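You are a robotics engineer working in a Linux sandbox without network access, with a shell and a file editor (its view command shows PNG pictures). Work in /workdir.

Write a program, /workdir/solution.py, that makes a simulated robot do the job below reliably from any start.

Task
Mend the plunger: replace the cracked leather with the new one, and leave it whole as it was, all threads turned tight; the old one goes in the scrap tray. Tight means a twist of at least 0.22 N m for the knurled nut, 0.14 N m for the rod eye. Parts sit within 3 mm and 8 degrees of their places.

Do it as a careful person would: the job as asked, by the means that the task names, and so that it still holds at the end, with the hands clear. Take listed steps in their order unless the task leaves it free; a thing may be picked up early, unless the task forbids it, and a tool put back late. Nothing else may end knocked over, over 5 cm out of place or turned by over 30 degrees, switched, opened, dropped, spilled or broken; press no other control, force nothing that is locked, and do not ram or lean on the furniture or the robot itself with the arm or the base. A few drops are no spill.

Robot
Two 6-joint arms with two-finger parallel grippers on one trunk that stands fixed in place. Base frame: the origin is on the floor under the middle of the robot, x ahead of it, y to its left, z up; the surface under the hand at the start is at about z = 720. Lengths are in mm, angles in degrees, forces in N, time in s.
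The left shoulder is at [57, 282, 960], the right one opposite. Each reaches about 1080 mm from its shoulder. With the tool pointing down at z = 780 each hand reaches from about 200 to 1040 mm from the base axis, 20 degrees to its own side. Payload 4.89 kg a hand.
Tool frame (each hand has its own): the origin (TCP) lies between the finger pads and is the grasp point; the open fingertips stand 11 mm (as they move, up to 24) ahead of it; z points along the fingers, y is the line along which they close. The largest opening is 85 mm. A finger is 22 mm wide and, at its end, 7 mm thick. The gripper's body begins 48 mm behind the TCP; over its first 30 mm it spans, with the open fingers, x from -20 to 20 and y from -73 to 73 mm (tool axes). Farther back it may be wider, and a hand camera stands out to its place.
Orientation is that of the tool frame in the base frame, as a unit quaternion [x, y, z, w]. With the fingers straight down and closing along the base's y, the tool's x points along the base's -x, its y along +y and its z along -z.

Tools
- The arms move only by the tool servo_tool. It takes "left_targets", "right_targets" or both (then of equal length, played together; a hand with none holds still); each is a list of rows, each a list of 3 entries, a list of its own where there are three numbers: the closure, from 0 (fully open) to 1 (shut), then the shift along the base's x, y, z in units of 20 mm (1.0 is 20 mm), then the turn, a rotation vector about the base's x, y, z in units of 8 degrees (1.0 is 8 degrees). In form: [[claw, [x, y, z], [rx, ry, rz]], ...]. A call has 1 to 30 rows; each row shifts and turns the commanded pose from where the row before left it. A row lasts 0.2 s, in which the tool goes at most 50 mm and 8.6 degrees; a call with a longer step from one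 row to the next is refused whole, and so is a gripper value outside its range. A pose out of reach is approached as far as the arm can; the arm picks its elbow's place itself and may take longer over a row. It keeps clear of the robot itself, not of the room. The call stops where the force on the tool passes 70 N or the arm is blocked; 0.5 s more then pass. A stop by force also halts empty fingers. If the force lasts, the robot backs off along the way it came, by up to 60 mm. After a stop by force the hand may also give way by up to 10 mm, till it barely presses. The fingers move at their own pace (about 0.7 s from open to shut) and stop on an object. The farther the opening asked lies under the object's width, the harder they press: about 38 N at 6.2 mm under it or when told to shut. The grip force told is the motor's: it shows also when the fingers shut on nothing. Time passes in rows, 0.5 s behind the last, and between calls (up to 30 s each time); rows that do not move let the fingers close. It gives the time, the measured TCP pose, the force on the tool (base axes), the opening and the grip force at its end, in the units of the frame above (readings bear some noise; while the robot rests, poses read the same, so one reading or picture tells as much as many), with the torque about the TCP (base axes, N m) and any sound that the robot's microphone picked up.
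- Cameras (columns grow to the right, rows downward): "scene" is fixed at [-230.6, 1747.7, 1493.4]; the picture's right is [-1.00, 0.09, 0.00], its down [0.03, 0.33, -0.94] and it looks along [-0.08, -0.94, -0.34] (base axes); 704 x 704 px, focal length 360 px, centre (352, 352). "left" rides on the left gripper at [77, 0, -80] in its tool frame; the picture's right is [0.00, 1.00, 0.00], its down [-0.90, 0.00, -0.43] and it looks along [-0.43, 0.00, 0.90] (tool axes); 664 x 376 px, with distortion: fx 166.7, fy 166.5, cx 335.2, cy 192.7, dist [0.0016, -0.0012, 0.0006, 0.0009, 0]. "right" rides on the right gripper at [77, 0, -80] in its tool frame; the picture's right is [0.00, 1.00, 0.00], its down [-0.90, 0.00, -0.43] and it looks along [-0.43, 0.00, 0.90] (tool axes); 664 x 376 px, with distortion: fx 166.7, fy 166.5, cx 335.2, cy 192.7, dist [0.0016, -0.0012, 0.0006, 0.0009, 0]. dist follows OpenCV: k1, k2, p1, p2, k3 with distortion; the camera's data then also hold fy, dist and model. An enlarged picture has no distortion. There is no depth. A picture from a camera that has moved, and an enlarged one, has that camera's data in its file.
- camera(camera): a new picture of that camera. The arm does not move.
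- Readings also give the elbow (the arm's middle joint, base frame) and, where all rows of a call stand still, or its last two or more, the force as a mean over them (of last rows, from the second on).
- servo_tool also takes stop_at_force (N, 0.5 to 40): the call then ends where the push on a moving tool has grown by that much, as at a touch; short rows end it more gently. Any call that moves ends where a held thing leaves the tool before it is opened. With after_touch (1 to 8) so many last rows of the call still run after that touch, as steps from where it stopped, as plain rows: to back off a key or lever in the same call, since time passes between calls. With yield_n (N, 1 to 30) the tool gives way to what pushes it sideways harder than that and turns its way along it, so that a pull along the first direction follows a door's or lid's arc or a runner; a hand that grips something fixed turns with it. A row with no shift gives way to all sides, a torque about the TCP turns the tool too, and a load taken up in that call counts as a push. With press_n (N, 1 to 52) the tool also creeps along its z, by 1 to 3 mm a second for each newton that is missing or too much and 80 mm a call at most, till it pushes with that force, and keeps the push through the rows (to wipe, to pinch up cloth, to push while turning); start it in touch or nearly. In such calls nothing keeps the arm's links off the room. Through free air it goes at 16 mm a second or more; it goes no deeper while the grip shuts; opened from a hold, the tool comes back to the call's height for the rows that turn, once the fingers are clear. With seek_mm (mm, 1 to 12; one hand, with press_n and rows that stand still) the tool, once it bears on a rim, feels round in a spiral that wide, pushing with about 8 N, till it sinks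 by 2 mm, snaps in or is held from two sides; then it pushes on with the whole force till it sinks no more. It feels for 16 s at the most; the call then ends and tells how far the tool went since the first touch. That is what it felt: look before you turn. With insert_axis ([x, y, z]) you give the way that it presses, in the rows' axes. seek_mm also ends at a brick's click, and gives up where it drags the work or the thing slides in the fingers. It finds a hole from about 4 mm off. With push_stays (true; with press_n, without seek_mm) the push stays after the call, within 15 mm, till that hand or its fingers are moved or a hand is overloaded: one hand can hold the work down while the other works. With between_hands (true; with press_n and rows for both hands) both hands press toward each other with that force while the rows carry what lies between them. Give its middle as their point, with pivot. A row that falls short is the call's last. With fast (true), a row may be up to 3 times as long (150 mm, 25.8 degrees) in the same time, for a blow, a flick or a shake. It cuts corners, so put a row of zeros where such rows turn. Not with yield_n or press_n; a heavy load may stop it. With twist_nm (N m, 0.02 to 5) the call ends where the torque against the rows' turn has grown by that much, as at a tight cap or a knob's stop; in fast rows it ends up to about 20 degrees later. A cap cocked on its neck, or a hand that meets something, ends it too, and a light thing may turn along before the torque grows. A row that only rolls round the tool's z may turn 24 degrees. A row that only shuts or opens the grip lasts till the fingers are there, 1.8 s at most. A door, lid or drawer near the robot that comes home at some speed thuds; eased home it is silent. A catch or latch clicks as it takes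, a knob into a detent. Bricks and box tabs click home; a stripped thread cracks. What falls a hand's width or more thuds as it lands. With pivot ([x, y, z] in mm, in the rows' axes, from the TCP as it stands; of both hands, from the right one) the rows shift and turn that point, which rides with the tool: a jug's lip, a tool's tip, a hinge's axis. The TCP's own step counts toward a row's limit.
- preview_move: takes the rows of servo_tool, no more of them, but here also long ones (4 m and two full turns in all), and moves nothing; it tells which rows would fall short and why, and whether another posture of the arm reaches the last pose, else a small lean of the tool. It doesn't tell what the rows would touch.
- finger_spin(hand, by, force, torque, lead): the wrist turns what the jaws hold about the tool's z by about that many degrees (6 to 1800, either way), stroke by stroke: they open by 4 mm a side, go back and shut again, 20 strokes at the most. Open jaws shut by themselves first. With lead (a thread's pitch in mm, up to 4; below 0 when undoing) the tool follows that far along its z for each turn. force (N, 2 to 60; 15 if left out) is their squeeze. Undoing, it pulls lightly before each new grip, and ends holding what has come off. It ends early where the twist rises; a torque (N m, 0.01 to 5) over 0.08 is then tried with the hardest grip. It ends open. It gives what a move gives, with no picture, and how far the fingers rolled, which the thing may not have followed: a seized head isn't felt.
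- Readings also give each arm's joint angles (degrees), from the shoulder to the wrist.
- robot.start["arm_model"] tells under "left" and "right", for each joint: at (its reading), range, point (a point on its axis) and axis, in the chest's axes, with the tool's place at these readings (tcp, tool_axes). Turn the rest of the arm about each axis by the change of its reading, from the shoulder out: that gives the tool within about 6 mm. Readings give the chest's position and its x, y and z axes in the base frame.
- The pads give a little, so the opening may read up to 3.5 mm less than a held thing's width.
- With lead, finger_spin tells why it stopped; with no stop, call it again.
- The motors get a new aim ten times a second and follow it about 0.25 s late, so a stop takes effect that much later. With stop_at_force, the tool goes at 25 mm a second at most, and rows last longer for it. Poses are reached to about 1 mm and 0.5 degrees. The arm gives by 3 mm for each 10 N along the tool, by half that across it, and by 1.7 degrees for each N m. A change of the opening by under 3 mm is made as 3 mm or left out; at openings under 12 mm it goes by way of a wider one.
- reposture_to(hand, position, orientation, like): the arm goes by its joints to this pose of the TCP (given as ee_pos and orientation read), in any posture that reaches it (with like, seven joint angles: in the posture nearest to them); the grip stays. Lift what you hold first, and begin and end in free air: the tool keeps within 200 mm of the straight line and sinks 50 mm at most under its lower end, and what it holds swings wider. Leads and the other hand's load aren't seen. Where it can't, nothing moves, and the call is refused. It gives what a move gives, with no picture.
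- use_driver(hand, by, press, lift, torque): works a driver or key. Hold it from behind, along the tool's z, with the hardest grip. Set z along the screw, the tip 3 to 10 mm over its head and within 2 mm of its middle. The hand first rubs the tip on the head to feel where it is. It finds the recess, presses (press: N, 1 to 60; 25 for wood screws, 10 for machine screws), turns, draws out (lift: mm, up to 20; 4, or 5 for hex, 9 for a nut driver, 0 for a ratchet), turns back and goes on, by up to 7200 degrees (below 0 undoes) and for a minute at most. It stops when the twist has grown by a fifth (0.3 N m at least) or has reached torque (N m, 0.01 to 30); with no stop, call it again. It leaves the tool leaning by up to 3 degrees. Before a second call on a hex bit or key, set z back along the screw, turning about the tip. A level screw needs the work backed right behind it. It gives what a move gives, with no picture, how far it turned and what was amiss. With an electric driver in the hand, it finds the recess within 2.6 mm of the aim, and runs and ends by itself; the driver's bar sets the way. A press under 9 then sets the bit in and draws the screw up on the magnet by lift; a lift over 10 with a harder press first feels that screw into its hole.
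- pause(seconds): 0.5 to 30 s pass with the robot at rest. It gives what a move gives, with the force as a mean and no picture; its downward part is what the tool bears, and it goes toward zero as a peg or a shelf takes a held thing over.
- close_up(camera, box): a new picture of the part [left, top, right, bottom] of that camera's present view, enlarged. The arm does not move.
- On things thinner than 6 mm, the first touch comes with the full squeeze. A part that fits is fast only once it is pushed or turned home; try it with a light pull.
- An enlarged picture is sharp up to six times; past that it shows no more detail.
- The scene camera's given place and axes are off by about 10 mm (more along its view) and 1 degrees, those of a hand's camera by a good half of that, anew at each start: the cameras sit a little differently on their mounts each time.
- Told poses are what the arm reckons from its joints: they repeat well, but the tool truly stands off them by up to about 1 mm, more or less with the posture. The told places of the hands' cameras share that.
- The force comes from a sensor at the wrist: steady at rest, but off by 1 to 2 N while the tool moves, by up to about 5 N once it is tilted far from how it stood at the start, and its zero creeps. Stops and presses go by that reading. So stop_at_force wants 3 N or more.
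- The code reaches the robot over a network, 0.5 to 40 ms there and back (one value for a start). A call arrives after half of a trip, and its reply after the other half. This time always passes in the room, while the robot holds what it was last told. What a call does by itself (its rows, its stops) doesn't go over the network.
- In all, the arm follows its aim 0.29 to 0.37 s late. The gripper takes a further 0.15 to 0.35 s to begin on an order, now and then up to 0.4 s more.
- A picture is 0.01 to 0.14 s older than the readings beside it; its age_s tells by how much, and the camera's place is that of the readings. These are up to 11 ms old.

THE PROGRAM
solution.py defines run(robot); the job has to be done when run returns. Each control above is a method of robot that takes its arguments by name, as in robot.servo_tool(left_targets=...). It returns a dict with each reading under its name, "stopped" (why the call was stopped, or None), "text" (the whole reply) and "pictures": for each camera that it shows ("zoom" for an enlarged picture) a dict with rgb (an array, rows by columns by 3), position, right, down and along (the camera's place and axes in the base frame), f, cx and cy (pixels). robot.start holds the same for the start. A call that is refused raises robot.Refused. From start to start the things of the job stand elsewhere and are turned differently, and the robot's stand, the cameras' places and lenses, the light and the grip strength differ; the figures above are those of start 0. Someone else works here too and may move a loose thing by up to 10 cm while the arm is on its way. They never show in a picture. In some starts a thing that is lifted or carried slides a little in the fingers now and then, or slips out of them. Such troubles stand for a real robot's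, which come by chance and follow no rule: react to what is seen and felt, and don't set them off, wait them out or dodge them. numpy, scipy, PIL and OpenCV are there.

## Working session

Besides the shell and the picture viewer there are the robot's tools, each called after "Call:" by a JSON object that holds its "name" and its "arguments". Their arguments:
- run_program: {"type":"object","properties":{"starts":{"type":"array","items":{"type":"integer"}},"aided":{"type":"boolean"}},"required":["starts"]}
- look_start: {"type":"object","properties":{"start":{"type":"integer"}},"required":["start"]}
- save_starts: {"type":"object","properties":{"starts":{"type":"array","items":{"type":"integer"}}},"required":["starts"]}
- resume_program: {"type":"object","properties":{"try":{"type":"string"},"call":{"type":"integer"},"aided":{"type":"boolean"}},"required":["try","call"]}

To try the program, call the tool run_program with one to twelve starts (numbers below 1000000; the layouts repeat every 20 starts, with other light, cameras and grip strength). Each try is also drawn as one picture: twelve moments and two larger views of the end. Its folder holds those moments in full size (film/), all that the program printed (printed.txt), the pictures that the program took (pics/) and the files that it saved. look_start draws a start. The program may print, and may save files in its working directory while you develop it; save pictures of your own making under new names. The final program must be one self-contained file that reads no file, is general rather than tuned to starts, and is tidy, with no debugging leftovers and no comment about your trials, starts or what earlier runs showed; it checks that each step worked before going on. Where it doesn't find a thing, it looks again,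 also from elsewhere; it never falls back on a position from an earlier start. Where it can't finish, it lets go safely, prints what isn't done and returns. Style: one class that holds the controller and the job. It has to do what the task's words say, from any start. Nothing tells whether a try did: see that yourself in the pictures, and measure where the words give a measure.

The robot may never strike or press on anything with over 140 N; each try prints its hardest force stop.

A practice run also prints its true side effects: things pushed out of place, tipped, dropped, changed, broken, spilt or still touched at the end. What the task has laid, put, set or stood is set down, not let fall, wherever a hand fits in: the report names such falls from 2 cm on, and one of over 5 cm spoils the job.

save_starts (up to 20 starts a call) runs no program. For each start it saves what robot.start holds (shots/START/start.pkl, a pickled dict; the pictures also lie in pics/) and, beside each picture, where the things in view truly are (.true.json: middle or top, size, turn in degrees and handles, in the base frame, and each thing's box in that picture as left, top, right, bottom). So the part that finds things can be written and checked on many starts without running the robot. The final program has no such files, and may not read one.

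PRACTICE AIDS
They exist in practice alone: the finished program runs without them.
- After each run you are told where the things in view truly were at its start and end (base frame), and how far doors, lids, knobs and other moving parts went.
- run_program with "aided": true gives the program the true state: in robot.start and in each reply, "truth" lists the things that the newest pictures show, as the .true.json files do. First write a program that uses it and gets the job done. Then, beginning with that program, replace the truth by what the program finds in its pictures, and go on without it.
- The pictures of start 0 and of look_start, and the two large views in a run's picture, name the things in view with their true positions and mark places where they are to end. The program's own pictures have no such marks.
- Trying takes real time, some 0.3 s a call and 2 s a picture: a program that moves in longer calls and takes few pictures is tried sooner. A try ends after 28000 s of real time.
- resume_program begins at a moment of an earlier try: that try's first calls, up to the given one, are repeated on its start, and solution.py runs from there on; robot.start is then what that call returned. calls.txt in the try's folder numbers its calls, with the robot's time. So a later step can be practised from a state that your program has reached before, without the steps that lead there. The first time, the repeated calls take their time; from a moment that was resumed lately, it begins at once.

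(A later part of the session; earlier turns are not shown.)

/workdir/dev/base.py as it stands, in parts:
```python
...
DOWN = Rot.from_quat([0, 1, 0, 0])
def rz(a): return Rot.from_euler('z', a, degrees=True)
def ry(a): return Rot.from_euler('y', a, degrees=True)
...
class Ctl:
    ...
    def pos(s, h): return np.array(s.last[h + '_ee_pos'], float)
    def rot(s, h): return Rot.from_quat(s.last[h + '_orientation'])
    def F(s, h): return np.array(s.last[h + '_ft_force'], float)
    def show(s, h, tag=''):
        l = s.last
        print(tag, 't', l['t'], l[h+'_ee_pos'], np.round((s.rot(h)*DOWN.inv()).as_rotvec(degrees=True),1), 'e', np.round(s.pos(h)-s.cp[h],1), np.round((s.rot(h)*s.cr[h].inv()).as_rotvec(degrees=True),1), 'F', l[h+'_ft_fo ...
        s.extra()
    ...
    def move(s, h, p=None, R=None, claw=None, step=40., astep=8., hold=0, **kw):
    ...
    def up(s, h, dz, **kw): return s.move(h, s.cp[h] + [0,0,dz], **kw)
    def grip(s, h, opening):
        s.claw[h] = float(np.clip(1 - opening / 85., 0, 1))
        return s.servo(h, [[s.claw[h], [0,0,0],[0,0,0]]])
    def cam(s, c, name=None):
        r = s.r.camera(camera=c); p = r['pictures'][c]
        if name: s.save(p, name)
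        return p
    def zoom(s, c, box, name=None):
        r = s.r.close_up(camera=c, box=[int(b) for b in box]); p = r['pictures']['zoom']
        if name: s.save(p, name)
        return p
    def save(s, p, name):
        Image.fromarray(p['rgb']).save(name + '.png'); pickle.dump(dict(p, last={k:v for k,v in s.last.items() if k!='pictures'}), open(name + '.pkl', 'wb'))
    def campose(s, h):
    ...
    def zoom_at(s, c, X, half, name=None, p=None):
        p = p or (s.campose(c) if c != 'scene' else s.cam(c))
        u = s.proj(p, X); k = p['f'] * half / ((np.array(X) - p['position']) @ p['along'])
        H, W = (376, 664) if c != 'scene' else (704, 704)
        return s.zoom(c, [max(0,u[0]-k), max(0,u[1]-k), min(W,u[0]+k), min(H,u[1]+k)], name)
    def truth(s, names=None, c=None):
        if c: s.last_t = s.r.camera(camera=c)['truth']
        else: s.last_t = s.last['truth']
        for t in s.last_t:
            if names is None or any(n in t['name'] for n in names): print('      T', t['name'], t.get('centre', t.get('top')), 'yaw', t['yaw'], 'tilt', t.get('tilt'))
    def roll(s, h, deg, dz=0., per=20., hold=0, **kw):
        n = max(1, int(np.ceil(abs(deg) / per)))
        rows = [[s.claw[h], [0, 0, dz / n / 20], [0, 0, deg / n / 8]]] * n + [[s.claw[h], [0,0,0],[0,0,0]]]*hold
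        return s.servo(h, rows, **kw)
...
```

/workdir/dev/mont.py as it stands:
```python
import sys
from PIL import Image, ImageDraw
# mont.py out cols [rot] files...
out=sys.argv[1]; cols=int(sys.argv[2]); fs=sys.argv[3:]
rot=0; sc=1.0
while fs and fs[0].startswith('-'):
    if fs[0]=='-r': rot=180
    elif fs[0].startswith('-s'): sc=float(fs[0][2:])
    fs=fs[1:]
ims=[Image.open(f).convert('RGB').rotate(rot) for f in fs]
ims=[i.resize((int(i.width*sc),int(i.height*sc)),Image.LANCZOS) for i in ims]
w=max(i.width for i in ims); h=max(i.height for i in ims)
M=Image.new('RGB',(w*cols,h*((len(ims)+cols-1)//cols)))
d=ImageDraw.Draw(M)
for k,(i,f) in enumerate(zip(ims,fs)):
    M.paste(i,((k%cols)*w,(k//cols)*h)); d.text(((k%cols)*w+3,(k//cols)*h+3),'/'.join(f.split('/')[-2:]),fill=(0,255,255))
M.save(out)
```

```bash
cd /workdir; R=runs/006_start0; head -28 $R/printed.txt | cut -c1-220; sed -n '135,150p' $R/calls.txt; python3 dev/mont.py pics/m.png 2 -r -s0.8 $R/e?.png
```

```text
spin t 215.3 [672.4, -7.2, 835.0] [ 0.5 -0.1 15.7] e [0. 0. 0.] [0. 0. 0.] F [0.0, 0.0, 0.2] M [0.01, 0.02, -0.01] op 32.5 21.0 J6 7.6 the jaws are shut, and hold nothing
   >> fingers rolled: 0.0
   >> strokes: 0
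   >> stopped: the jaws are shut, and hold nothing
      T plunger stand [650.0, -20.0, 797.0] yaw -90.0 tilt 0
pull t 217.7 [672.4, -7.2, 837.2] [ 0.5 -0.1 15.7] e [0.  0.  0.2] [0. 0. 0.] F [0.5, -0.2, 0.1] M [0.01, 0.06, -0.03] op 32.5 21.5 J6 7.6 
      T knurled nut [650.0, -20.0, 816.0] yaw -5.0 tilt 0
pull t 218.9 [672.6, -7.3, 839.0] [ 0.5 -0.1 15.7] e [ 0.2 -0.1  0. ] [0. 0. 0.] F [0.2, -0.5, 0.1] M [0.04, 0.03, -0.04] op 32.5 21.8 J6 7.6 
      T knurled nut [650.0, -20.0, 816.0] yaw -5.0 tilt 0
pull t 220.1 [672.4, -7.2, 841.1] [ 0.5 -0.1 15.7] e [0.  0.  0.1] [0. 0. 0.] F [0.7, -0.5, -0.3] M [0.07, 0.1, -0.04] op 32.5 21.7 J6 7.6 
      T knurled nut [650.0, -20.0, 816.0] yaw -5.0 tilt 0
pull t 221.4 [672.6, -7.1, 842.9] [ 0.5 -0.1 15.7] e [ 0.2  0.1 -0.1] [0. 0. 0.] F [0.4, -0.3, -0.2] M [0.04, 0.04, -0.04] op 32.5 21.2 J6 7.6 
      T knurled nut [650.0, -20.0, 816.0] yaw -5.0 tilt 0
lift t 225.8 [650.8, -20.6, 919.0] [0.  0.1 0. ] e [ 0.8 -0.6 -1. ] [-0.   0.1  0. ] F [0.7, 0.3, -0.5] M [-0.04, 0.1, -0.04] op 32.5 21.5 J6 23.2 
      T knurled nut [650.0, -20.0, 816.0] yaw -5.0 tilt 0
above t 229.7 [500.7, 59.1, 756.0] [0.  0.1 0.1] e [ 0.7 -0.9 -1. ] [-0.   0.1  0.1] F [0.1, -0.4, 0.1] M [0.04, 0.0, -0.01] op 32.5 21.9 J6 35.4 
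touch t 233.3 [500.9, 59.2, 743.9] [0.  0.1 0.1] e [0. 0. 0.] [0. 0. 0.] F [0.6, -0.3, 0.8] M [0.03, 0.08, -0.02] op 32.5 21.3 J6 35.4 stopped in row 15 (right hand): the force on the tool changed by as much as was asked
   >> stopped in row 15 (right hand): the force on the tool changed by as much as was asked; the commanded pose now lies on the row's line, as far along as the tool got
open t 234.6 [500.9, 59.2, 743.8] [0.  0.1 0.1] e [ 0.   0.  -0.1] [0. 0. 0.] F [0.6, -0.2, -0.1] M [0.02, 0.09, -0.02] op 55.5 0.2 J6 35.4 
      T knurled nut [650.0, -20.0, 816.0] yaw -5.0 tilt 0
at follower t 243.8 [649.7, -20.1, 825.4] [-0.1 -0.1  0.1] e [0. 0. 0.] [0. 0. 0.] F [0.1, -0.2, 0.4] M [0.02, 0.01, -0.01] op 66.3 0.1 J6 23.3 stopped in row 10 (right hand): the force on the tool changed by as much as 
   >> stopped in row 10 (right hand): the force on the tool changed by as much as was asked; the commanded pose now lies on the row's line, as far along as the tool got
grip t 245.8 [649.7, -20.2, 825.5] [-0.1 -0.1  0.1] e [ 0.  -0.1  0.1] [0. 0. 0.] F [0.4, -0.1, 0.4] M [-0.02, 0.04, 0.0] op 46.5 37.4 J6 23.3 
lift t 251.6 [649.3, -20.1, 935.2] [ 0.   0.2 -0.5] e [-0.7 -0.1  0.2] [-0.   0.2 -0.5] F [0.6, -0.2, -0.4] M [0.02, 0.09, -0.05] op 43.7 37.0 J6 23.7 
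      T follower ring [650.0, -19.0, 794.0] yaw -89.0 tilt 0
      T cracked leather [650.0, -20.0, 785.0] yaw -90.0 tilt 0
above t 255.3 [579.8, 109.9, 771.2] [ 0.2  0.1 -0.5] e [-0.2 -0.1  0.2] [ 0.2  0.1 -0.5] F [0.6, 0.5, -0.2] M [-0.1, 0.06, -0.02] op 43.7 37.0 J6 35.5 
touch t 259.6 [579.9, 109.9, 753.5] [ 0.2  0.1 -0.5] e [-0.1 -0.1  0.5] [ 0.2  0.1 -0.5] F [0.6, 0.0, 0.0] M [-0.01, 0.08, -0.02] op 43.7 37.2 J6 35.5 
135 200.2 s servo_tool
136 201.6 s servo_tool
137 207.3 s servo_tool
138 207.3 s close_up
139 208.6 s servo_tool
140 209.6 s servo_tool
141 210.7 s servo_tool
142 211.7 s servo_tool
143 213.1 s finger_spin
144 215.3 s finger_spin
145 215.3 s close_up
146 216.4 s servo_tool
147 217.7 s servo_tool
148 218.9 s servo_tool
149 220.1 s servo_tool
150 221.4 s servo_tool
```

View /workdir/pics/m.png

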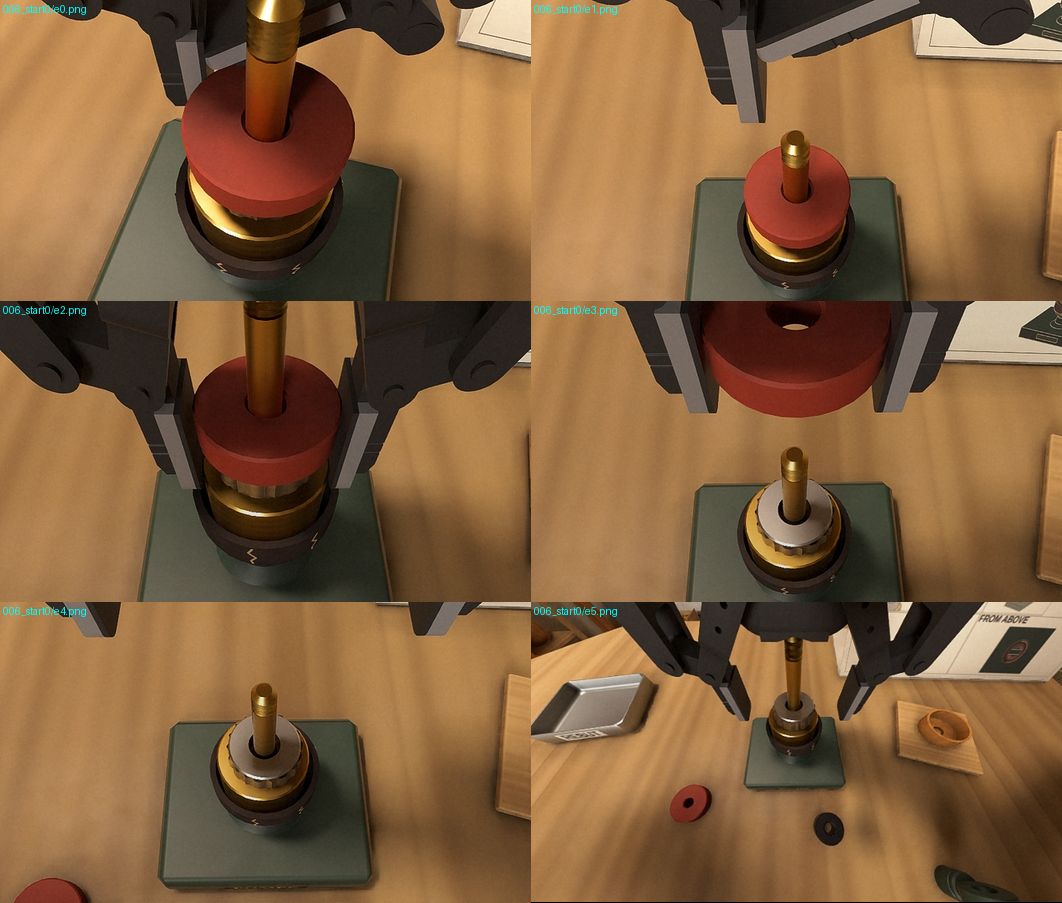

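```bash
cd /workdir; cat > dev/mech.py <<'EOF'

def tip(o): return 24 - 57 * (1 - np.sqrt(1 - (max(o / 2 - 5, 0) / 57) ** 2))
PARTS = dict(weight=('valve weight', 32, 18, 835), disc=('valve disc', 44, 12, 823), nut=('knurled nut', 34, 14, 809), follower=('follower ring', 46, 30, 779),
             old=('cracked leather', 58, 20, 775), new=('new leather', 58, 20, 775), eye=('rod eye', 12, 51, 862))
class M(Ctl):
    known = {}
    def T(s, k):
        nm = PARTS[k][0] if k in PARTS else k
        for c in (None, 'right', 'left', 'scene'):
            tr = s.last['truth'] if c is None else s.r.camera(camera=c)['truth']
            for t in tr:
                if t['name'] == nm: return t
        print('NOT SEEN', k)
    def inhand(s, h, k, tag=''):
        t = s.T(k)
        if t: print('   in hand', tag, k, np.round(s.rot(h).inv().apply(np.array(t['centre']) - s.pos(h)), 1), 'tilt', t['tilt'], 'at', t['centre'], 'op', s.last[h+'_opening'], s.last['stopped'] or '')
    def gpose(s, k, foot, az, tilt, low):
        # foot: bottom centre; low: height of lowest finger corner above the foot
        R = rz(az) * ry(tilt) * DOWN
        u = -7. if tilt else 0.
        P = np.array(foot, float) + [0, 0, low + (4 * np.sin(np.radians(tilt)))]
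        return P - R.apply([u, 0, tip(PARTS[k][1])]), R
    def turn_to(s, h, az):
        cur = (s.cr[h] * DOWN.inv()).as_euler('ZYX', degrees=True)[0]
        if abs(az - cur) > 1: s.roll(h, az - cur)
    def take(s, h, k, foot, az, tilt, low, over):
        p, R = s.gpose(k, foot, az, tilt, low)
        s.move(h, [s.cp[h][0], s.cp[h][1], max(over, s.cp[h][2])], claw=float(np.clip(1 - (PARTS[k][1] + 22) / 85, 0, 1)))
        s.move(h, [p[0], p[1], s.cp[h][2]], R)
        s.move(h, p + [0, 0, 25])
        s.move(h, p, step=2, stop_at_force=4); s.show(h, 'at ' + k)
        s.grip(h, 0); s.show(h, 'grip'); s.inhand(h, k, 'gripped')
        return p - foot, R
    def park(s, h, k, foot, off):
        p = np.array(foot) + off
        s.move(h, [p[0], p[1], s.cp[h][2]], step=25); s.inhand(h, k, 'over')
        s.move(h, p + [0, 0, 15], step=25); s.inhand(h, k, 'low')
        s.move(h, p - [0, 0, 5], step=1.5, stop_at_force=3); s.show(h, 'parked ' + k)
        s.grip(h, PARTS[k][1] + 22); s.up(h, 70); s.truth([PARTS[k][0]])

def part1(c, S):
    h = 'right'
    spots = dict(eye=(-110, -190), weight=(-200, -130), disc=(-200, -30), nut=(-200, 70), follower=(-120, 140))
    spot = {k: np.array([S[0] + v[0], S[1] + v[1], 720.]) for k, v in spots.items()}
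    c.move(h, [S[0], S[1], 980], rz(-90) * DOWN, claw=0.5)
    c.move(h, [S[0], S[1], 909]); c.grip(h, 0)
    for i in range(14):
        c.roll(h, 180, 0.75, per=22)
        if i >= 10:
            c.up(h, 3, hold=3); c.show(h, 'pull %d' % i)
            if c.F(h)[2] > -3: break
            c.up(h, -3)
        c.grip(h, 45); c.roll(h, -180, per=22); c.grip(h, 0)
    c.up(h, 30, step=8); c.inhand(h, 'eye')
    c.park(h, 'eye', spot['eye'], np.array([0, 0, 47.]))
    for k in ('weight', 'disc'):
        off, R = c.take(h, k, np.array([S[0], S[1], PARTS[k][3]]), 0, 0, 1.5, 930)
        c.move(h, [S[0], S[1], 890 + off[2]], step=8); c.inhand(h, k, 'lifted')
        c.park(h, k, spot[k], off)
    off, R = c.take(h, 'nut', np.array([S[0], S[1], 809]), -120, 0, 1.5, 930)
    for i in range(12):
        if i == 0:
            for j in range(3): c.roll(h, 1.5, hold=2); c.show(h, 'break')
        c.roll(h, 270, 1.5, per=22); c.show(h, 'undo'); c.truth(['nut'])
        c.up(h, 3, hold=3); c.show(h, 'pull %d' % i)
        if c.F(h)[2] > -3: break
        c.up(h, -3)
        c.grip(h, 50); c.roll(h, -270, per=22); c.grip(h, 0)
    c.move(h, [S[0], S[1], 890 + off[2]], step=8); c.inhand(h, 'nut', 'lifted')
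    c.park(h, 'nut', spot['nut'], off)
    k = 'follower'
    off, R = c.take(h, k, np.array([S[0], S[1], PARTS[k][3]]), 150, 33, 17.5, 940)
    c.cam(h, 'f0'); c.zoom_at(h, [S[0], S[1], 809], 40, 'f1')
    c.move(h, np.array([S[0], S[1], 890]) + off, step=8); c.inhand(h, k, 'lifted')
    c.zoom_at(h, [S[0], S[1], 920], 40, 'f2')
    c.park(h, k, spot[k], off)
    k = 'old'
    off, R = c.take(h, k, np.array([S[0], S[1], PARTS[k][3]]), 150, 33, 2, 940)
    c.cam(h, 'f3'); c.zoom('scene', [90, 300, 210, 420], 'f4')
    c.move(h, np.array([S[0], S[1], 890]) + off, step=8); c.inhand(h, k, 'lifted')
    c.zoom_at(h, [S[0], S[1], 900], 45, 'f5')
    c.park(h, k, np.array([S[0] + 20, S[1] + 170, 720.]), off)
    c.move(h, [S[0] - 100, S[1], 930]); c.move(h, [S[0] - 100, S[1], 930], DOWN)
    c.move(h, [S[0] - 90, S[1], 850], ry(-45) * DOWN, claw=0)
    c.zoom_at(h, [S[0], S[1], 820], 65, 'f6')
    c.move(h, [S[0] - 100, S[1], 930], DOWN)

def run(robot):
    c = M(robot)
    S = c.T('disc')['centre']
    part1(c, S)
EOF
cat dev/base.py dev/mech.py > solution.py
```

```text
(no output)
```

Call:
{"name": "run_program", "arguments": {"starts": [1], "aided": true}}

```text
start 1: the program ran to its end; ended at 339 s after 177 calls; force stops 0; side effects: none; picture: runs/007_start1/film.png
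truly, at the start (base frame, mm): new leather middle [756.0, -300.0, 740.0], turned -105.0 degrees; follower ring middle [700.0, -70.0, 794.0], turned -90.0 degrees; valve disc middle [700.0, -70.0, 829.0], turned -90.0 degrees; valve weight middle [700.0, -70.0, 844.0], turned -90.0 degrees; rod eye middle [700.0, -70.0, 887.0], turned -90.0 degrees; cracked leather middle [700.0, -70.0, 785.0], turned -90.0 degrees; scrap tin top [795.0, 274.0, 724.0], turned -111.0 degrees
truly, at the end (base frame, mm): new leather middle [756.0, -300.0, 740.0], turned -105.0 degrees; follower ring middle [653.0, -33.0, 759.0], turned -141.0 degrees; valve disc middle [500.0, -100.0, 726.0], turned -90.0 degrees; valve weight middle [499.0, -200.0, 729.0], turned -90.0 degrees; knurled nut middle [500.0, 0.0, 727.0], turned -86.0 degrees; rod eye middle [590.0, -260.0, 745.0], turned 90.0 degrees; cracked leather middle [702.0, -32.0, 773.0], turned -73.0 degrees; scrap tin top [795.0, 274.0, 724.0], turned -111.0 degrees; plunger stand middle [700.0, -70.0, 797.0], turned -90.0 degrees; leather board middle [756.0, -300.0, 725.0], turned -105.0 degrees; scrap tray middle [795.0, 274.0, 732.0], turned -111.0 degrees
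follower [-10.    0.5  25.7] tilt 0 at [699.0, -71.0, 904.0] op 46.4 
   in hand over follower [-9.6  0.2 25.6] tilt 0 at [681.0, -49.0, 904.0] op 46.4 
   in hand low follower [-40.7  -2.5  32.9] tilt 180 at [655.0, -33.0, 759.0] op 0.0 stopped in row 7 (right hand): the held thing left the tool; the commanded pose is now the measured one
parked follower t 306.6 [666.6, -39.6, 810.4] [-45.1  15.6 143.3] e [0. 0. 0.] [0. 0. 0.] F [-2.0, 1.4, 1.9] M [-0.05, -0.11, 0.04] op 0.0 20.2 J6 -122.5 stopped in row 3 (right hand): the force on the tool changed by as much as was asked; the commanded pose now lies on the row's line, as far along as the tool got
   >> stopped in row 3 (right hand): the force on the tool changed by as much as was asked; the commanded pose now lies on the row's line, as far along as the tool got
      T follower ring [655.0, -33.0, 759.0] yaw -141.0 tilt 180
at old t 316.5 [697.2, -68.2, 760.8] [-42.7  11.5 144.3] e [0. 0. 0.] [0. 0. 0.] F [0.2, -0.5, 0.3] M [0.04, -0.1, 0.07] op 80.7 1.3 J6 -127.4 stopped in row 13 (right hand): the force on the tool changed by as much as was asked; the commanded pose now lies on the row's line, as far along as the tool got
   >> stopped in row 13 (right hand): the force on the tool changed by as much as was asked; the commanded pose now lies on the row's line, as far along as the tool got
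grip t 319.2 [696.1, -66.9, 766.8] [-42.8  11.6 144.6] e [-1.1  1.3  6. ] [-0.1  0.1  0.3] F [-13.3, -0.1, 15.2] M [0.14, -0.51, -0.13] op 57.2 30.1 J6 -127.4 
   in hand gripped old [ 14.8   0.3 -12.1] tilt 0 at [701.0, -70.0, 785.0] op 57.2 
   in hand lifted old [ 14.9  -0.1 -12.6] tilt 1 at [702.0, -71.0, 931.0] op 56.8 
   in hand over old [ 13.8   0.2 -12.3] tilt 1 at [705.0, -38.0, 930.0] op 56.8 
   in hand low old [ 15.9   4.9 -22.1] tilt 28 at [700.0, -35.0, 795.0] op 55.7 stopped in row 7 (right hand): the held thing left the tool; the commanded pose is now the measured one
parked old t 329.2 [701.5, -30.3, 767.8] [-43.1  10.9 144.7] e [0. 0. 0.] [0. 0. 0.] F [0.7, 1.0, 1.9] M [-0.03, -0.14, 0.02] op 52.4 11.3 J6 -125.0 stopped in row 1 (right hand): the force on the tool changed by as much as was asked; the commanded pose now lies on the row's line, as far along as the tool got
   >> stopped in row 1 (right hand): the force on the tool changed by as much as was asked; the commanded pose now lies on the row's line, as far along as the tool got
      T cracked leather [702.0, -32.0, 773.0] yaw -73.0 tilt 78
```

```bash
cd /workdir; R=runs/007_start1; grep -v '>>' $R/printed.txt | head -62 | cut -c1-190
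```

```text
pull 10 t 92.9 [700.1, -69.9, 918.7] [ 0.  -0.1 89.9] e [ 0.1  0.1 -1.6] [ 0.1 -0.1 -0.1] F [-0.1, -0.2, -8.2] M [0.05, 0.04, -0.02] op 12.1 29.8 J6 -71.8 
pull 11 t 105.0 [700.2, -70.0, 919.9] [ 0.  -0.1 89.8] e [ 0.2  0.  -1.1] [ 0.1 -0.1 -0.2] F [0.3, 0.3, -9.2] M [-0.02, 0.04, -0.02] op 12.1 29.8 J6 -71.8 
pull 12 t 115.1 [699.8, -70.0, 923.5] [ 0.  -0.3 89.8] e [-0.2  0.   1.7] [ 0.2 -0.2 -0.2] F [0.2, -0.2, -1.3] M [0.02, 0.04, 0.0] op 12.1 30.1 J6 -71.8 
   in hand  eye [ 0.2  0.3 24.1] tilt 0 at [700.0, -70.0, 930.0] op 12.1 
   in hand over eye [ 0.2 -0.3 23.7] tilt 0 at [591.0, -260.0, 930.0] op 12.1 
   in hand low eye [ 0.3  0.1 23.3] tilt 0 at [590.0, -260.0, 760.0] op 12.1 
parked eye t 124.3 [590.6, -259.7, 769.2] [ 0.  -0.3 89.8] e [0. 0. 0.] [0. 0. 0.] F [-0.3, 0.0, 0.3] M [0.0, -0.05, 0.0] op 12.1 29.5 J6 -87.1 stopped in row 14 (right hand): the force on t
      T rod eye [590.0, -260.0, 745.0] yaw 90.0 tilt 0
at weight t 135.4 [699.8, -69.9, 859.6] [0.1 0.2 0.3] e [-0.2  0.1  0.2] [0.1 0.2 0.3] F [0.1, -0.2, 0.5] M [0.04, 0.01, 0.03] op 53.7 0.1 J6 17.6 
grip t 137.3 [699.8, -69.9, 859.7] [0.1 0.2 0.2] e [-0.2  0.1  0.3] [0.1 0.2 0.2] F [0.2, -0.2, 0.5] M [0.02, 0.03, 0.02] op 31.9 29.5 J6 17.8 
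   in hand gripped weight [-0.3 -0.1 15.7] tilt 0 at [700.0, -70.0, 844.0] op 31.9 
   in hand lifted weight [-0.4 -0.1 16. ] tilt 0 at [700.0, -70.0, 899.0] op 31.9 
   in hand over weight [ 0.1  0.3 15.4] tilt 0 at [499.0, -200.0, 899.0] op 31.9 
   in hand low weight [ 0.  -0.2 16.3] tilt 0 at [499.0, -200.0, 744.0] op 31.9 
parked weight t 147.4 [499.2, -200.1, 744.8] [0.1 0.2 0.2] e [0. 0. 0.] [0. 0. 0.] F [-0.1, -0.4, 0.3] M [0.07, 0.02, 0.02] op 31.9 29.8 J6 10.5 stopped in row 14 (right hand): the force on 
      T valve weight [499.0, -200.0, 729.0] yaw -90.0 tilt 0
at disc t 157.2 [700.4, -69.5, 846.3] [-0.1  0.  -0.3] e [0.4 0.5 0.4] [-0.1  0.  -0.3] F [0.4, -0.1, -0.2] M [0.02, 0.07, 0.01] op 66.0 0.1 J6 18.4 
grip t 159.4 [700.4, -69.6, 846.4] [-0.1  0.  -0.3] e [0.4 0.4 0.5] [-0.1  0.  -0.3] F [0.6, -0.2, -0.3] M [0.02, 0.1, 0.01] op 44.0 29.5 J6 18.5 
   in hand gripped disc [ 0.4 -0.4 17.4] tilt 0 at [700.0, -70.0, 829.0] op 44.0 
   in hand lifted disc [ 0.2 -0.1 18. ] tilt 0 at [700.0, -70.0, 895.0] op 44.0 
   in hand over disc [ 0.1 -0.1 17.6] tilt 0 at [500.0, -100.0, 895.0] op 44.0 
   in hand low disc [ 0.8 -0.3 17.1] tilt 0 at [500.0, -100.0, 741.0] op 44.0 
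parked disc t 169.6 [500.8, -99.6, 743.6] [-0.2  0.  -0.3] e [0. 0. 0.] [0. 0. 0.] F [0.1, 0.1, 0.9] M [-0.03, 0.02, 0.03] op 44.0 29.8 J6 22.2 stopped in row 14 (right hand): the force on t
      T valve disc [500.0, -100.0, 726.0] yaw -90.0 tilt 0
at nut t 181.3 [700.4, -69.6, 833.0] [-1.000e-01 -4.000e-01 -1.196e+02] e [ 0.4  0.4 -0.2] [-0.4 -0.1  0.4] F [0.2, -0.3, 0.2] M [0.04, 0.04, 0.01] op 56.1 0.1 J6 137.8 
grip t 182.8 [700.2, -69.4, 833.0] [-1.000e-01 -4.000e-01 -1.196e+02] e [ 0.2  0.6 -0.2] [-0.4 -0.1  0.4] F [-0.6, 0.1, 0.4] M [0.02, 0.09, 0.04] op 34.3 30.1 J6 137.8 
   in hand gripped nut [-0.5  0.1 17. ] tilt 0 at [700.0, -70.0, 816.0] op 34.3 
break t 184.1 [700.2, -69.4, 833.0] [-1.000e-01 -4.000e-01 -1.187e+02] e [ 0.2  0.6 -0.2] [-0.4 -0.1 -0.2] F [0.1, 0.0, 0.0] M [0.05, 0.08, -0.04] op 34.3 29.9 J6 136.9 
break t 185.3 [700.2, -69.4, 833.0] [-1.000e-01 -4.000e-01 -1.168e+02] e [ 0.2  0.6 -0.2] [-0.4 -0.1  0.2] F [0.1, -0.2, 0.4] M [0.07, 0.04, -0.04] op 34.3 29.4 J6 135.1 
break t 186.6 [700.2, -69.4, 833.0] [-1.000e-01 -4.000e-01 -1.154e+02] e [ 0.2  0.6 -0.2] [-0.4 -0.1  0.1] F [0.0, -0.4, 0.4] M [0.05, 0.07, -0.03] op 34.3 30.0 J6 133.7 
undo t 189.9 [700.6, -69.9, 834.6] [  0.3   0.2 154.7] e [ 0.6  0.1 -0.1] [-0.1  0.2  0.2] F [-0.2, -0.7, 1.4] M [0.15, 0.05, -0.03] op 34.3 30.2 J6 -136.6 
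      T knurled nut [700.0, -70.0, 817.0] yaw -176.0 tilt 0
pull 0 t 191.4 [700.6, -69.9, 834.6] [  0.3   0.2 154.8] e [ 0.6  0.1 -3.1] [-0.1  0.2  0.3] F [0.2, 0.0, -8.4] M [0.02, -0.03, 0.01] op 34.3 30.3 J6 -136.7 
undo t 201.3 [700.3, -70.1, 836.1] [  0.2   0.2 154.7] e [ 0.3 -0.1 -0.1] [-0.1  0.1  0.2] F [0.7, 0.0, 0.3] M [0.03, 0.01, -0.02] op 34.3 30.0 J6 -136.6 
      T knurled nut [700.0, -70.0, 819.0] yaw 94.0 tilt 0
pull 1 t 202.8 [700.3, -70.1, 836.1] [  0.2   0.2 154.7] e [ 0.3 -0.1 -3.1] [-0.1  0.1  0.2] F [0.1, -0.1, -8.8] M [0.05, -0.04, 0.0] op 34.3 29.6 J6 -136.6 
undo t 213.0 [700.1, -69.9, 837.6] [  0.2   0.3 154.8] e [ 0.1  0.1 -0.1] [-0.2  0.2  0.3] F [0.3, -0.1, 0.2] M [0.02, 0.01, -0.04] op 34.3 29.8 J6 -136.7 
      T knurled nut [700.0, -70.0, 820.0] yaw 4.0 tilt 0
pull 2 t 214.5 [700.1, -69.9, 837.6] [  0.2   0.3 154.8] e [ 0.1  0.1 -3.1] [-0.2  0.2  0.3] F [0.1, 0.1, -5.7] M [-0.01, 0.01, 0.01] op 34.3 29.8 J6 -136.7 
undo t 225.3 [700.4, -69.8, 838.6] [  0.3   0.5 154.6] e [ 0.4  0.2 -0.6] [-0.3  0.3  0.1] F [0.4, -0.3, -0.1] M [0.08, 0.01, -0.03] op 34.3 28.9 J6 -136.5 
      T knurled nut [700.0, -70.0, 822.0] yaw -86.0 tilt 0
pull 3 t 226.8 [700.4, -69.8, 838.6] [  0.3   0.5 154.6] e [ 0.4  0.2 -3.6] [-0.3  0.3  0.1] F [0.3, -0.3, -8.7] M [0.1, 0.0, 0.0] op 34.3 30.0 J6 -136.5 
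undo t 236.9 [700.3, -69.8, 840.3] [  0.3  -0.  154.7] e [ 0.3  0.2 -0.4] [0.1 0.2 0.2] F [0.2, -0.4, 0.2] M [0.06, 0.0, -0.02] op 34.3 30.0 J6 -136.6 
      T knurled nut [700.0, -70.0, 823.0] yaw -176.0 tilt 0
pull 4 t 238.4 [700.3, -69.8, 840.3] [  0.3  -0.  154.7] e [ 0.3  0.2 -3.4] [0.1 0.2 0.2] F [-0.1, -0.3, -6.0] M [0.06, -0.04, 0.01] op 34.3 30.2 J6 -136.6 
undo t 248.6 [700.3, -69.9, 841.3] [  0.3   0.2 154.5] e [ 0.3  0.1 -0.9] [-0.1  0.2 -0. ] F [0.5, -0.1, 0.3] M [0.03, 0.02, -0.02] op 34.3 30.2 J6 -136.5 
      T knurled nut [700.0, -70.0, 825.0] yaw 94.0 tilt 0
pull 5 t 250.1 [700.3, -69.9, 841.3] [  0.3   0.2 154.6] e [ 0.3  0.1 -3.9] [-0.1  0.2  0.1] F [0.1, 0.0, -8.7] M [0.03, -0.01, 0.0] op 34.3 29.6 J6 -136.5 
undo t 260.9 [700.2, -69.7, 842.6] [  0.3   0.2 154.5] e [ 0.2  0.3 -1.1] [-0.1  0.2 -0. ] F [0.0, -0.1, 0.2] M [0.03, -0.03, -0.03] op 34.3 29.2 J6 -136.4 
      T knurled nut [700.0, -70.0, 826.0] yaw 4.0 tilt 0
pull 6 t 262.4 [700.2, -69.7, 842.6] [  0.3   0.2 154.5] e [ 0.2  0.3 -4.1] [-0.1  0.2 -0. ] F [0.0, 0.1, -9.3] M [0.03, -0.03, -0.01] op 34.3 30.1 J6 -136.4 
undo t 273.2 [700.4, -69.9, 844.2] [  0.2   0.2 154.5] e [ 0.4  0.1 -1. ] [-0.1  0.1 -0. ] F [0.6, -0.5, -0.1] M [0.05, 0.04, 0.0] op 34.3 29.9 J6 -136.3 
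      T knurled nut [700.0, -70.0, 828.0] yaw -86.0 tilt 0
pull 7 t 274.7 [700.0, -69.7, 845.9] [  0.2   0.2 154.5] e [ 0.   0.3 -2.3] [-0.1  0.1 -0. ] F [0.7, -0.1, -1.1] M [0.01, 0.11, -0.01] op 34.3 29.3 J6 -136.3 
   in hand lifted nut [-0.  -0.2 16.4] tilt 0 at [700.0, -70.0, 896.0] op 34.3 
   in hand over nut [ 0.2 -0.1 15.9] tilt 0 at [500.0, 0.0, 896.0] op 34.3 
   in hand low nut [-0.3  0.7 15.8] tilt 0 at [500.0, 0.0, 742.0] op 34.3 
parked nut t 284.8 [500.5, 0.6, 743.2] [  0.2   0.2 154.5] e [0. 0. 0.] [0. 0. 0.] F [0.4, -0.1, 0.5] M [0.05, 0.0, 0.01] op 34.3 29.4 J6 -123.5 stopped in row 13 (right hand): the force on 
      T knurled nut [500.0, 0.0, 727.0] yaw -86.0 tilt 0
at follower t 295.0 [694.9, -67.4, 820.8] [-42.8  11.9 144.6] e [-0.2 -0.2  0.6] [-0.3  0.1 -0.1] F [0.1, -0.2, -0.1] M [-0.02, -0.06, 0.04] op 68.4 0.0 J6 -127.5 
grip t 297.2 [694.9, -67.4, 820.9] [-42.8  11.9 144.6] e [-0.2 -0.2  0.7] [-0.3  0.1 -0.1] F [-0.1, -0.3, 0.1] M [-0.01, -0.09, 0.05] op 46.4 30.2 J6 -127.5 
   in hand gripped follower [-9.9 -0.4 25.7] tilt 0 at [700.0, -70.0, 794.0] op 46.4 
```

```bash
cd /workdir; ls -ld --time-style=full-iso runs/*; ls -l --time-style=full-iso runs/007_start1 | head -8; R=runs/007_start1; tail -32 $R/calls.txt | head -14; ls $R/pics | wc -l; python3 dev/mont.py pics/m.png 2 -s0.8 $R/f0.png $R/f1.png $R/f2.png $R/f3.png $R/f5.png $R/f6.png
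```

```text
drwxr-xr-x 4 agent agent 4096 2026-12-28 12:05:19.553132029 +0000 runs/002_start0
drwxr-xr-x 4 agent agent 4096 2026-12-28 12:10:09.169119022 +0000 runs/003_start0
drwxr-xr-x 4 agent agent 4096 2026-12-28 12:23:21.033083461 +0000 runs/004_start0
drwxr-xr-x 4 agent agent 4096 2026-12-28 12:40:10.277038136 +0000 runs/005_start0
drwxr-xr-x 4 agent agent 4096 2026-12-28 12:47:54.213017302 +0000 runs/006_start0
drwxr-xr-x 4 agent agent 4096 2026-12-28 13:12:38.732950634 +0000 runs/007_start1
total 9788
-rw-r--r-- 1 agent agent    3889 1970-01-01 00:00:00.000000000 +0000 calls.txt
-rw-r--r-- 1 agent agent  753112 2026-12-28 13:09:34.918165071 +0000 f0.pkl
-rw-r--r-- 1 agent agent  345593 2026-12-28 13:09:34.912958889 +0000 f0.png
-rw-r--r-- 1 agent agent  754996 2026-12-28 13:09:37.153657946 +0000 f1.pkl
-rw-r--r-- 1 agent agent  354055 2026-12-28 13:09:37.148958788 +0000 f1.png
-rw-r--r-- 1 agent agent  754696 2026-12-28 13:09:51.373825037 +0000 f2.pkl
-rw-r--r-- 1 agent agent  348294 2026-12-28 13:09:51.372958149 +0000 f2.png
146 290.5 s servo_tool
147 291.8 s servo_tool
148 295.0 s servo_tool
149 297.2 s servo_tool
150 297.2 s camera
151 297.5 s close_up
152 301.2 s servo_tool
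153 301.2 s close_up
154 302.6 s servo_tool
155 305.4 s servo_tool
156 306.6 s servo_tool
157 308.4 s servo_tool
158 309.5 s servo_tool
159 311.1 s servo_tool
22
```

View /workdir/pics/m.png

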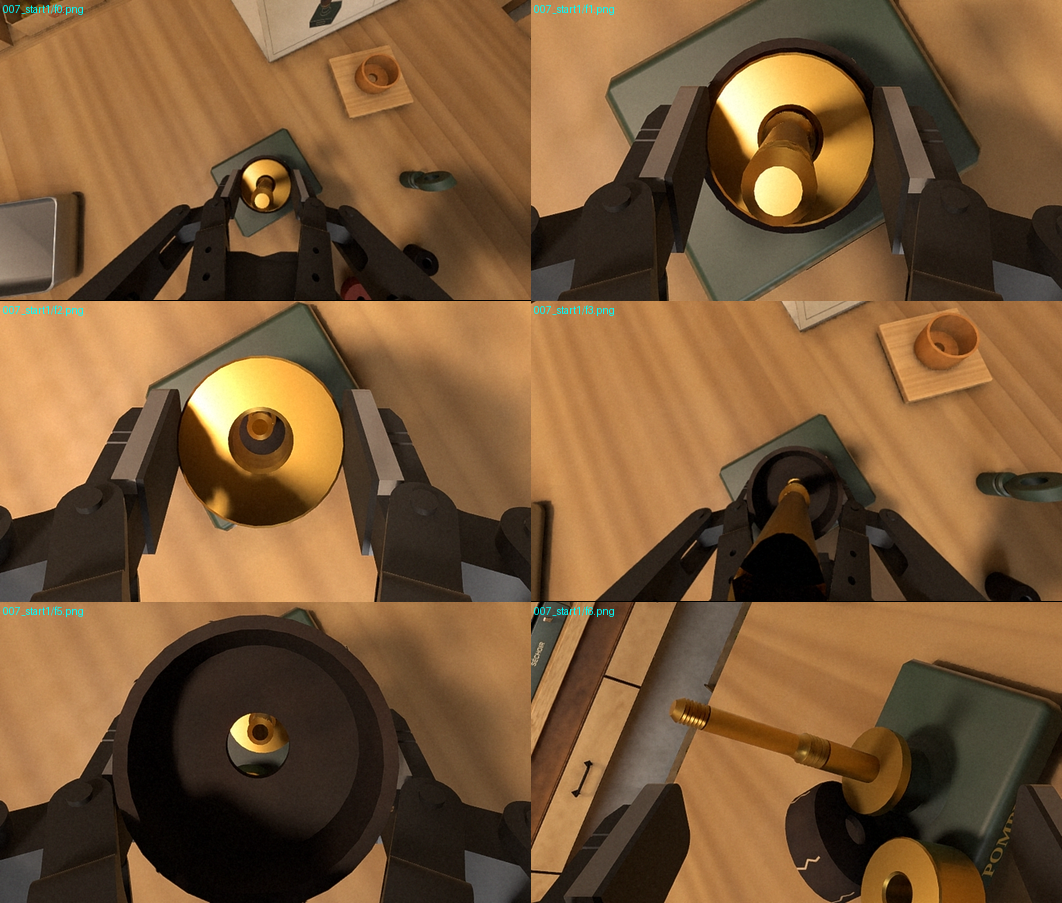

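```bash
cd /workdir; python3 - <<'EOF'
s=open('dev/base.py').read()
s=s.replace("""        r = s.r.camera(camera=c); p = r['pictures'][c]
""","""        r = s.r.camera(camera=c); p = r['pictures'][c]; s.picr = r
""").replace("""p = r['pictures']['zoom']
""","""p = r['pictures']['zoom']; s.picr = r
""").replace("""pickle.dump(dict(p, last={k:v for k,v in s.last.items() if k!='pictures'}), open(name + '.pkl', 'wb'))""","""pickle.dump(dict({k:v for k,v in p.items() if k!='rgb'}, last={k:v for k,v in s.last.items() if k!='pictures'}, reply={k:v for k,v in s.picr.items() if k!='pictures'}), open(name + '.pkl', 'wb'))""")
open('dev/base.py','w').write(s)
EOF
cat dev/base.py > solution.py; cat >> solution.py <<'EOF'
import time
def run(robot):
    c = Ctl(robot); t0 = time.time(); print('real', time.strftime('%H:%M:%S'))
    T = {t['name']: t for t in robot.start['truth']}
    S = np.array(T['cracked leather']['centre']); S[2] = 720
    L = np.array(T['new leather']['centre']); 
    rest = {'left': [430, max(S[1] + 290, 300), 1150], 'right': [430, S[1] - 290, 1150]}
    for h, o, sg in (('right', 'left', 1), ('left', 'right', -1)):
        c.move(o, rest[o], DOWN, step=48); c.show(o, 'rest')
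        c.move(h, S + [0, 0, 330], DOWN, step=48, hold=1); c.show(h, 'top')
        c.cam(h, h + '_w0')
        c.zoom_at(h, S + [0, 0, 80], 90, h + '_c0')
        views = [(110, 0, 245), (110, 30, 235), (0, -28, 235), (-100, 0, 245), (-100, 30, 235)]
        if h == 'left': views = views[:3]
        for i, (az, tilt, z) in enumerate(views):
            R = rz(az * sg) * ry(tilt) * DOWN
            p = S + [0, 0, 90] - R.apply([0, 0, z - 90])
            if i in (0, 2, 3):
                cur = (c.cr[h] * DOWN.inv()).as_euler('ZYX', degrees=True)[0]
                c.roll(h, az * sg - cur, per=8.5 if i == 2 else 23)
            c.move(h, p, R, hold=1); c.show(h, 'view')
            c.zoom_at(h, S + [0, 0, 80], 85, h + '_c%d' % (i + 1))
            if i in (0, 3): c.cam(h, h + '_w%d' % (i + 1))
        c.move(h, S + [0, 0, 300], DOWN); c.show(h)
        if (L[1] < S[1]) == (h == 'right'):
            c.move(h, [L[0], L[1], 1050], DOWN, hold=1); c.show(h)
            c.zoom_at(h, L, 150, h + '_l0')
            c.move(h, [L[0], L[1], 850], ry(12) * DOWN, hold=1); c.show(h)
            c.zoom_at(h, L, 60, h + '_l1')
            c.move(h, [L[0], L[1], 1050], DOWN); c.show(h)
    print('real', time.strftime('%H:%M:%S'), time.time() - t0)
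EOF
```

```text
(no output)
```

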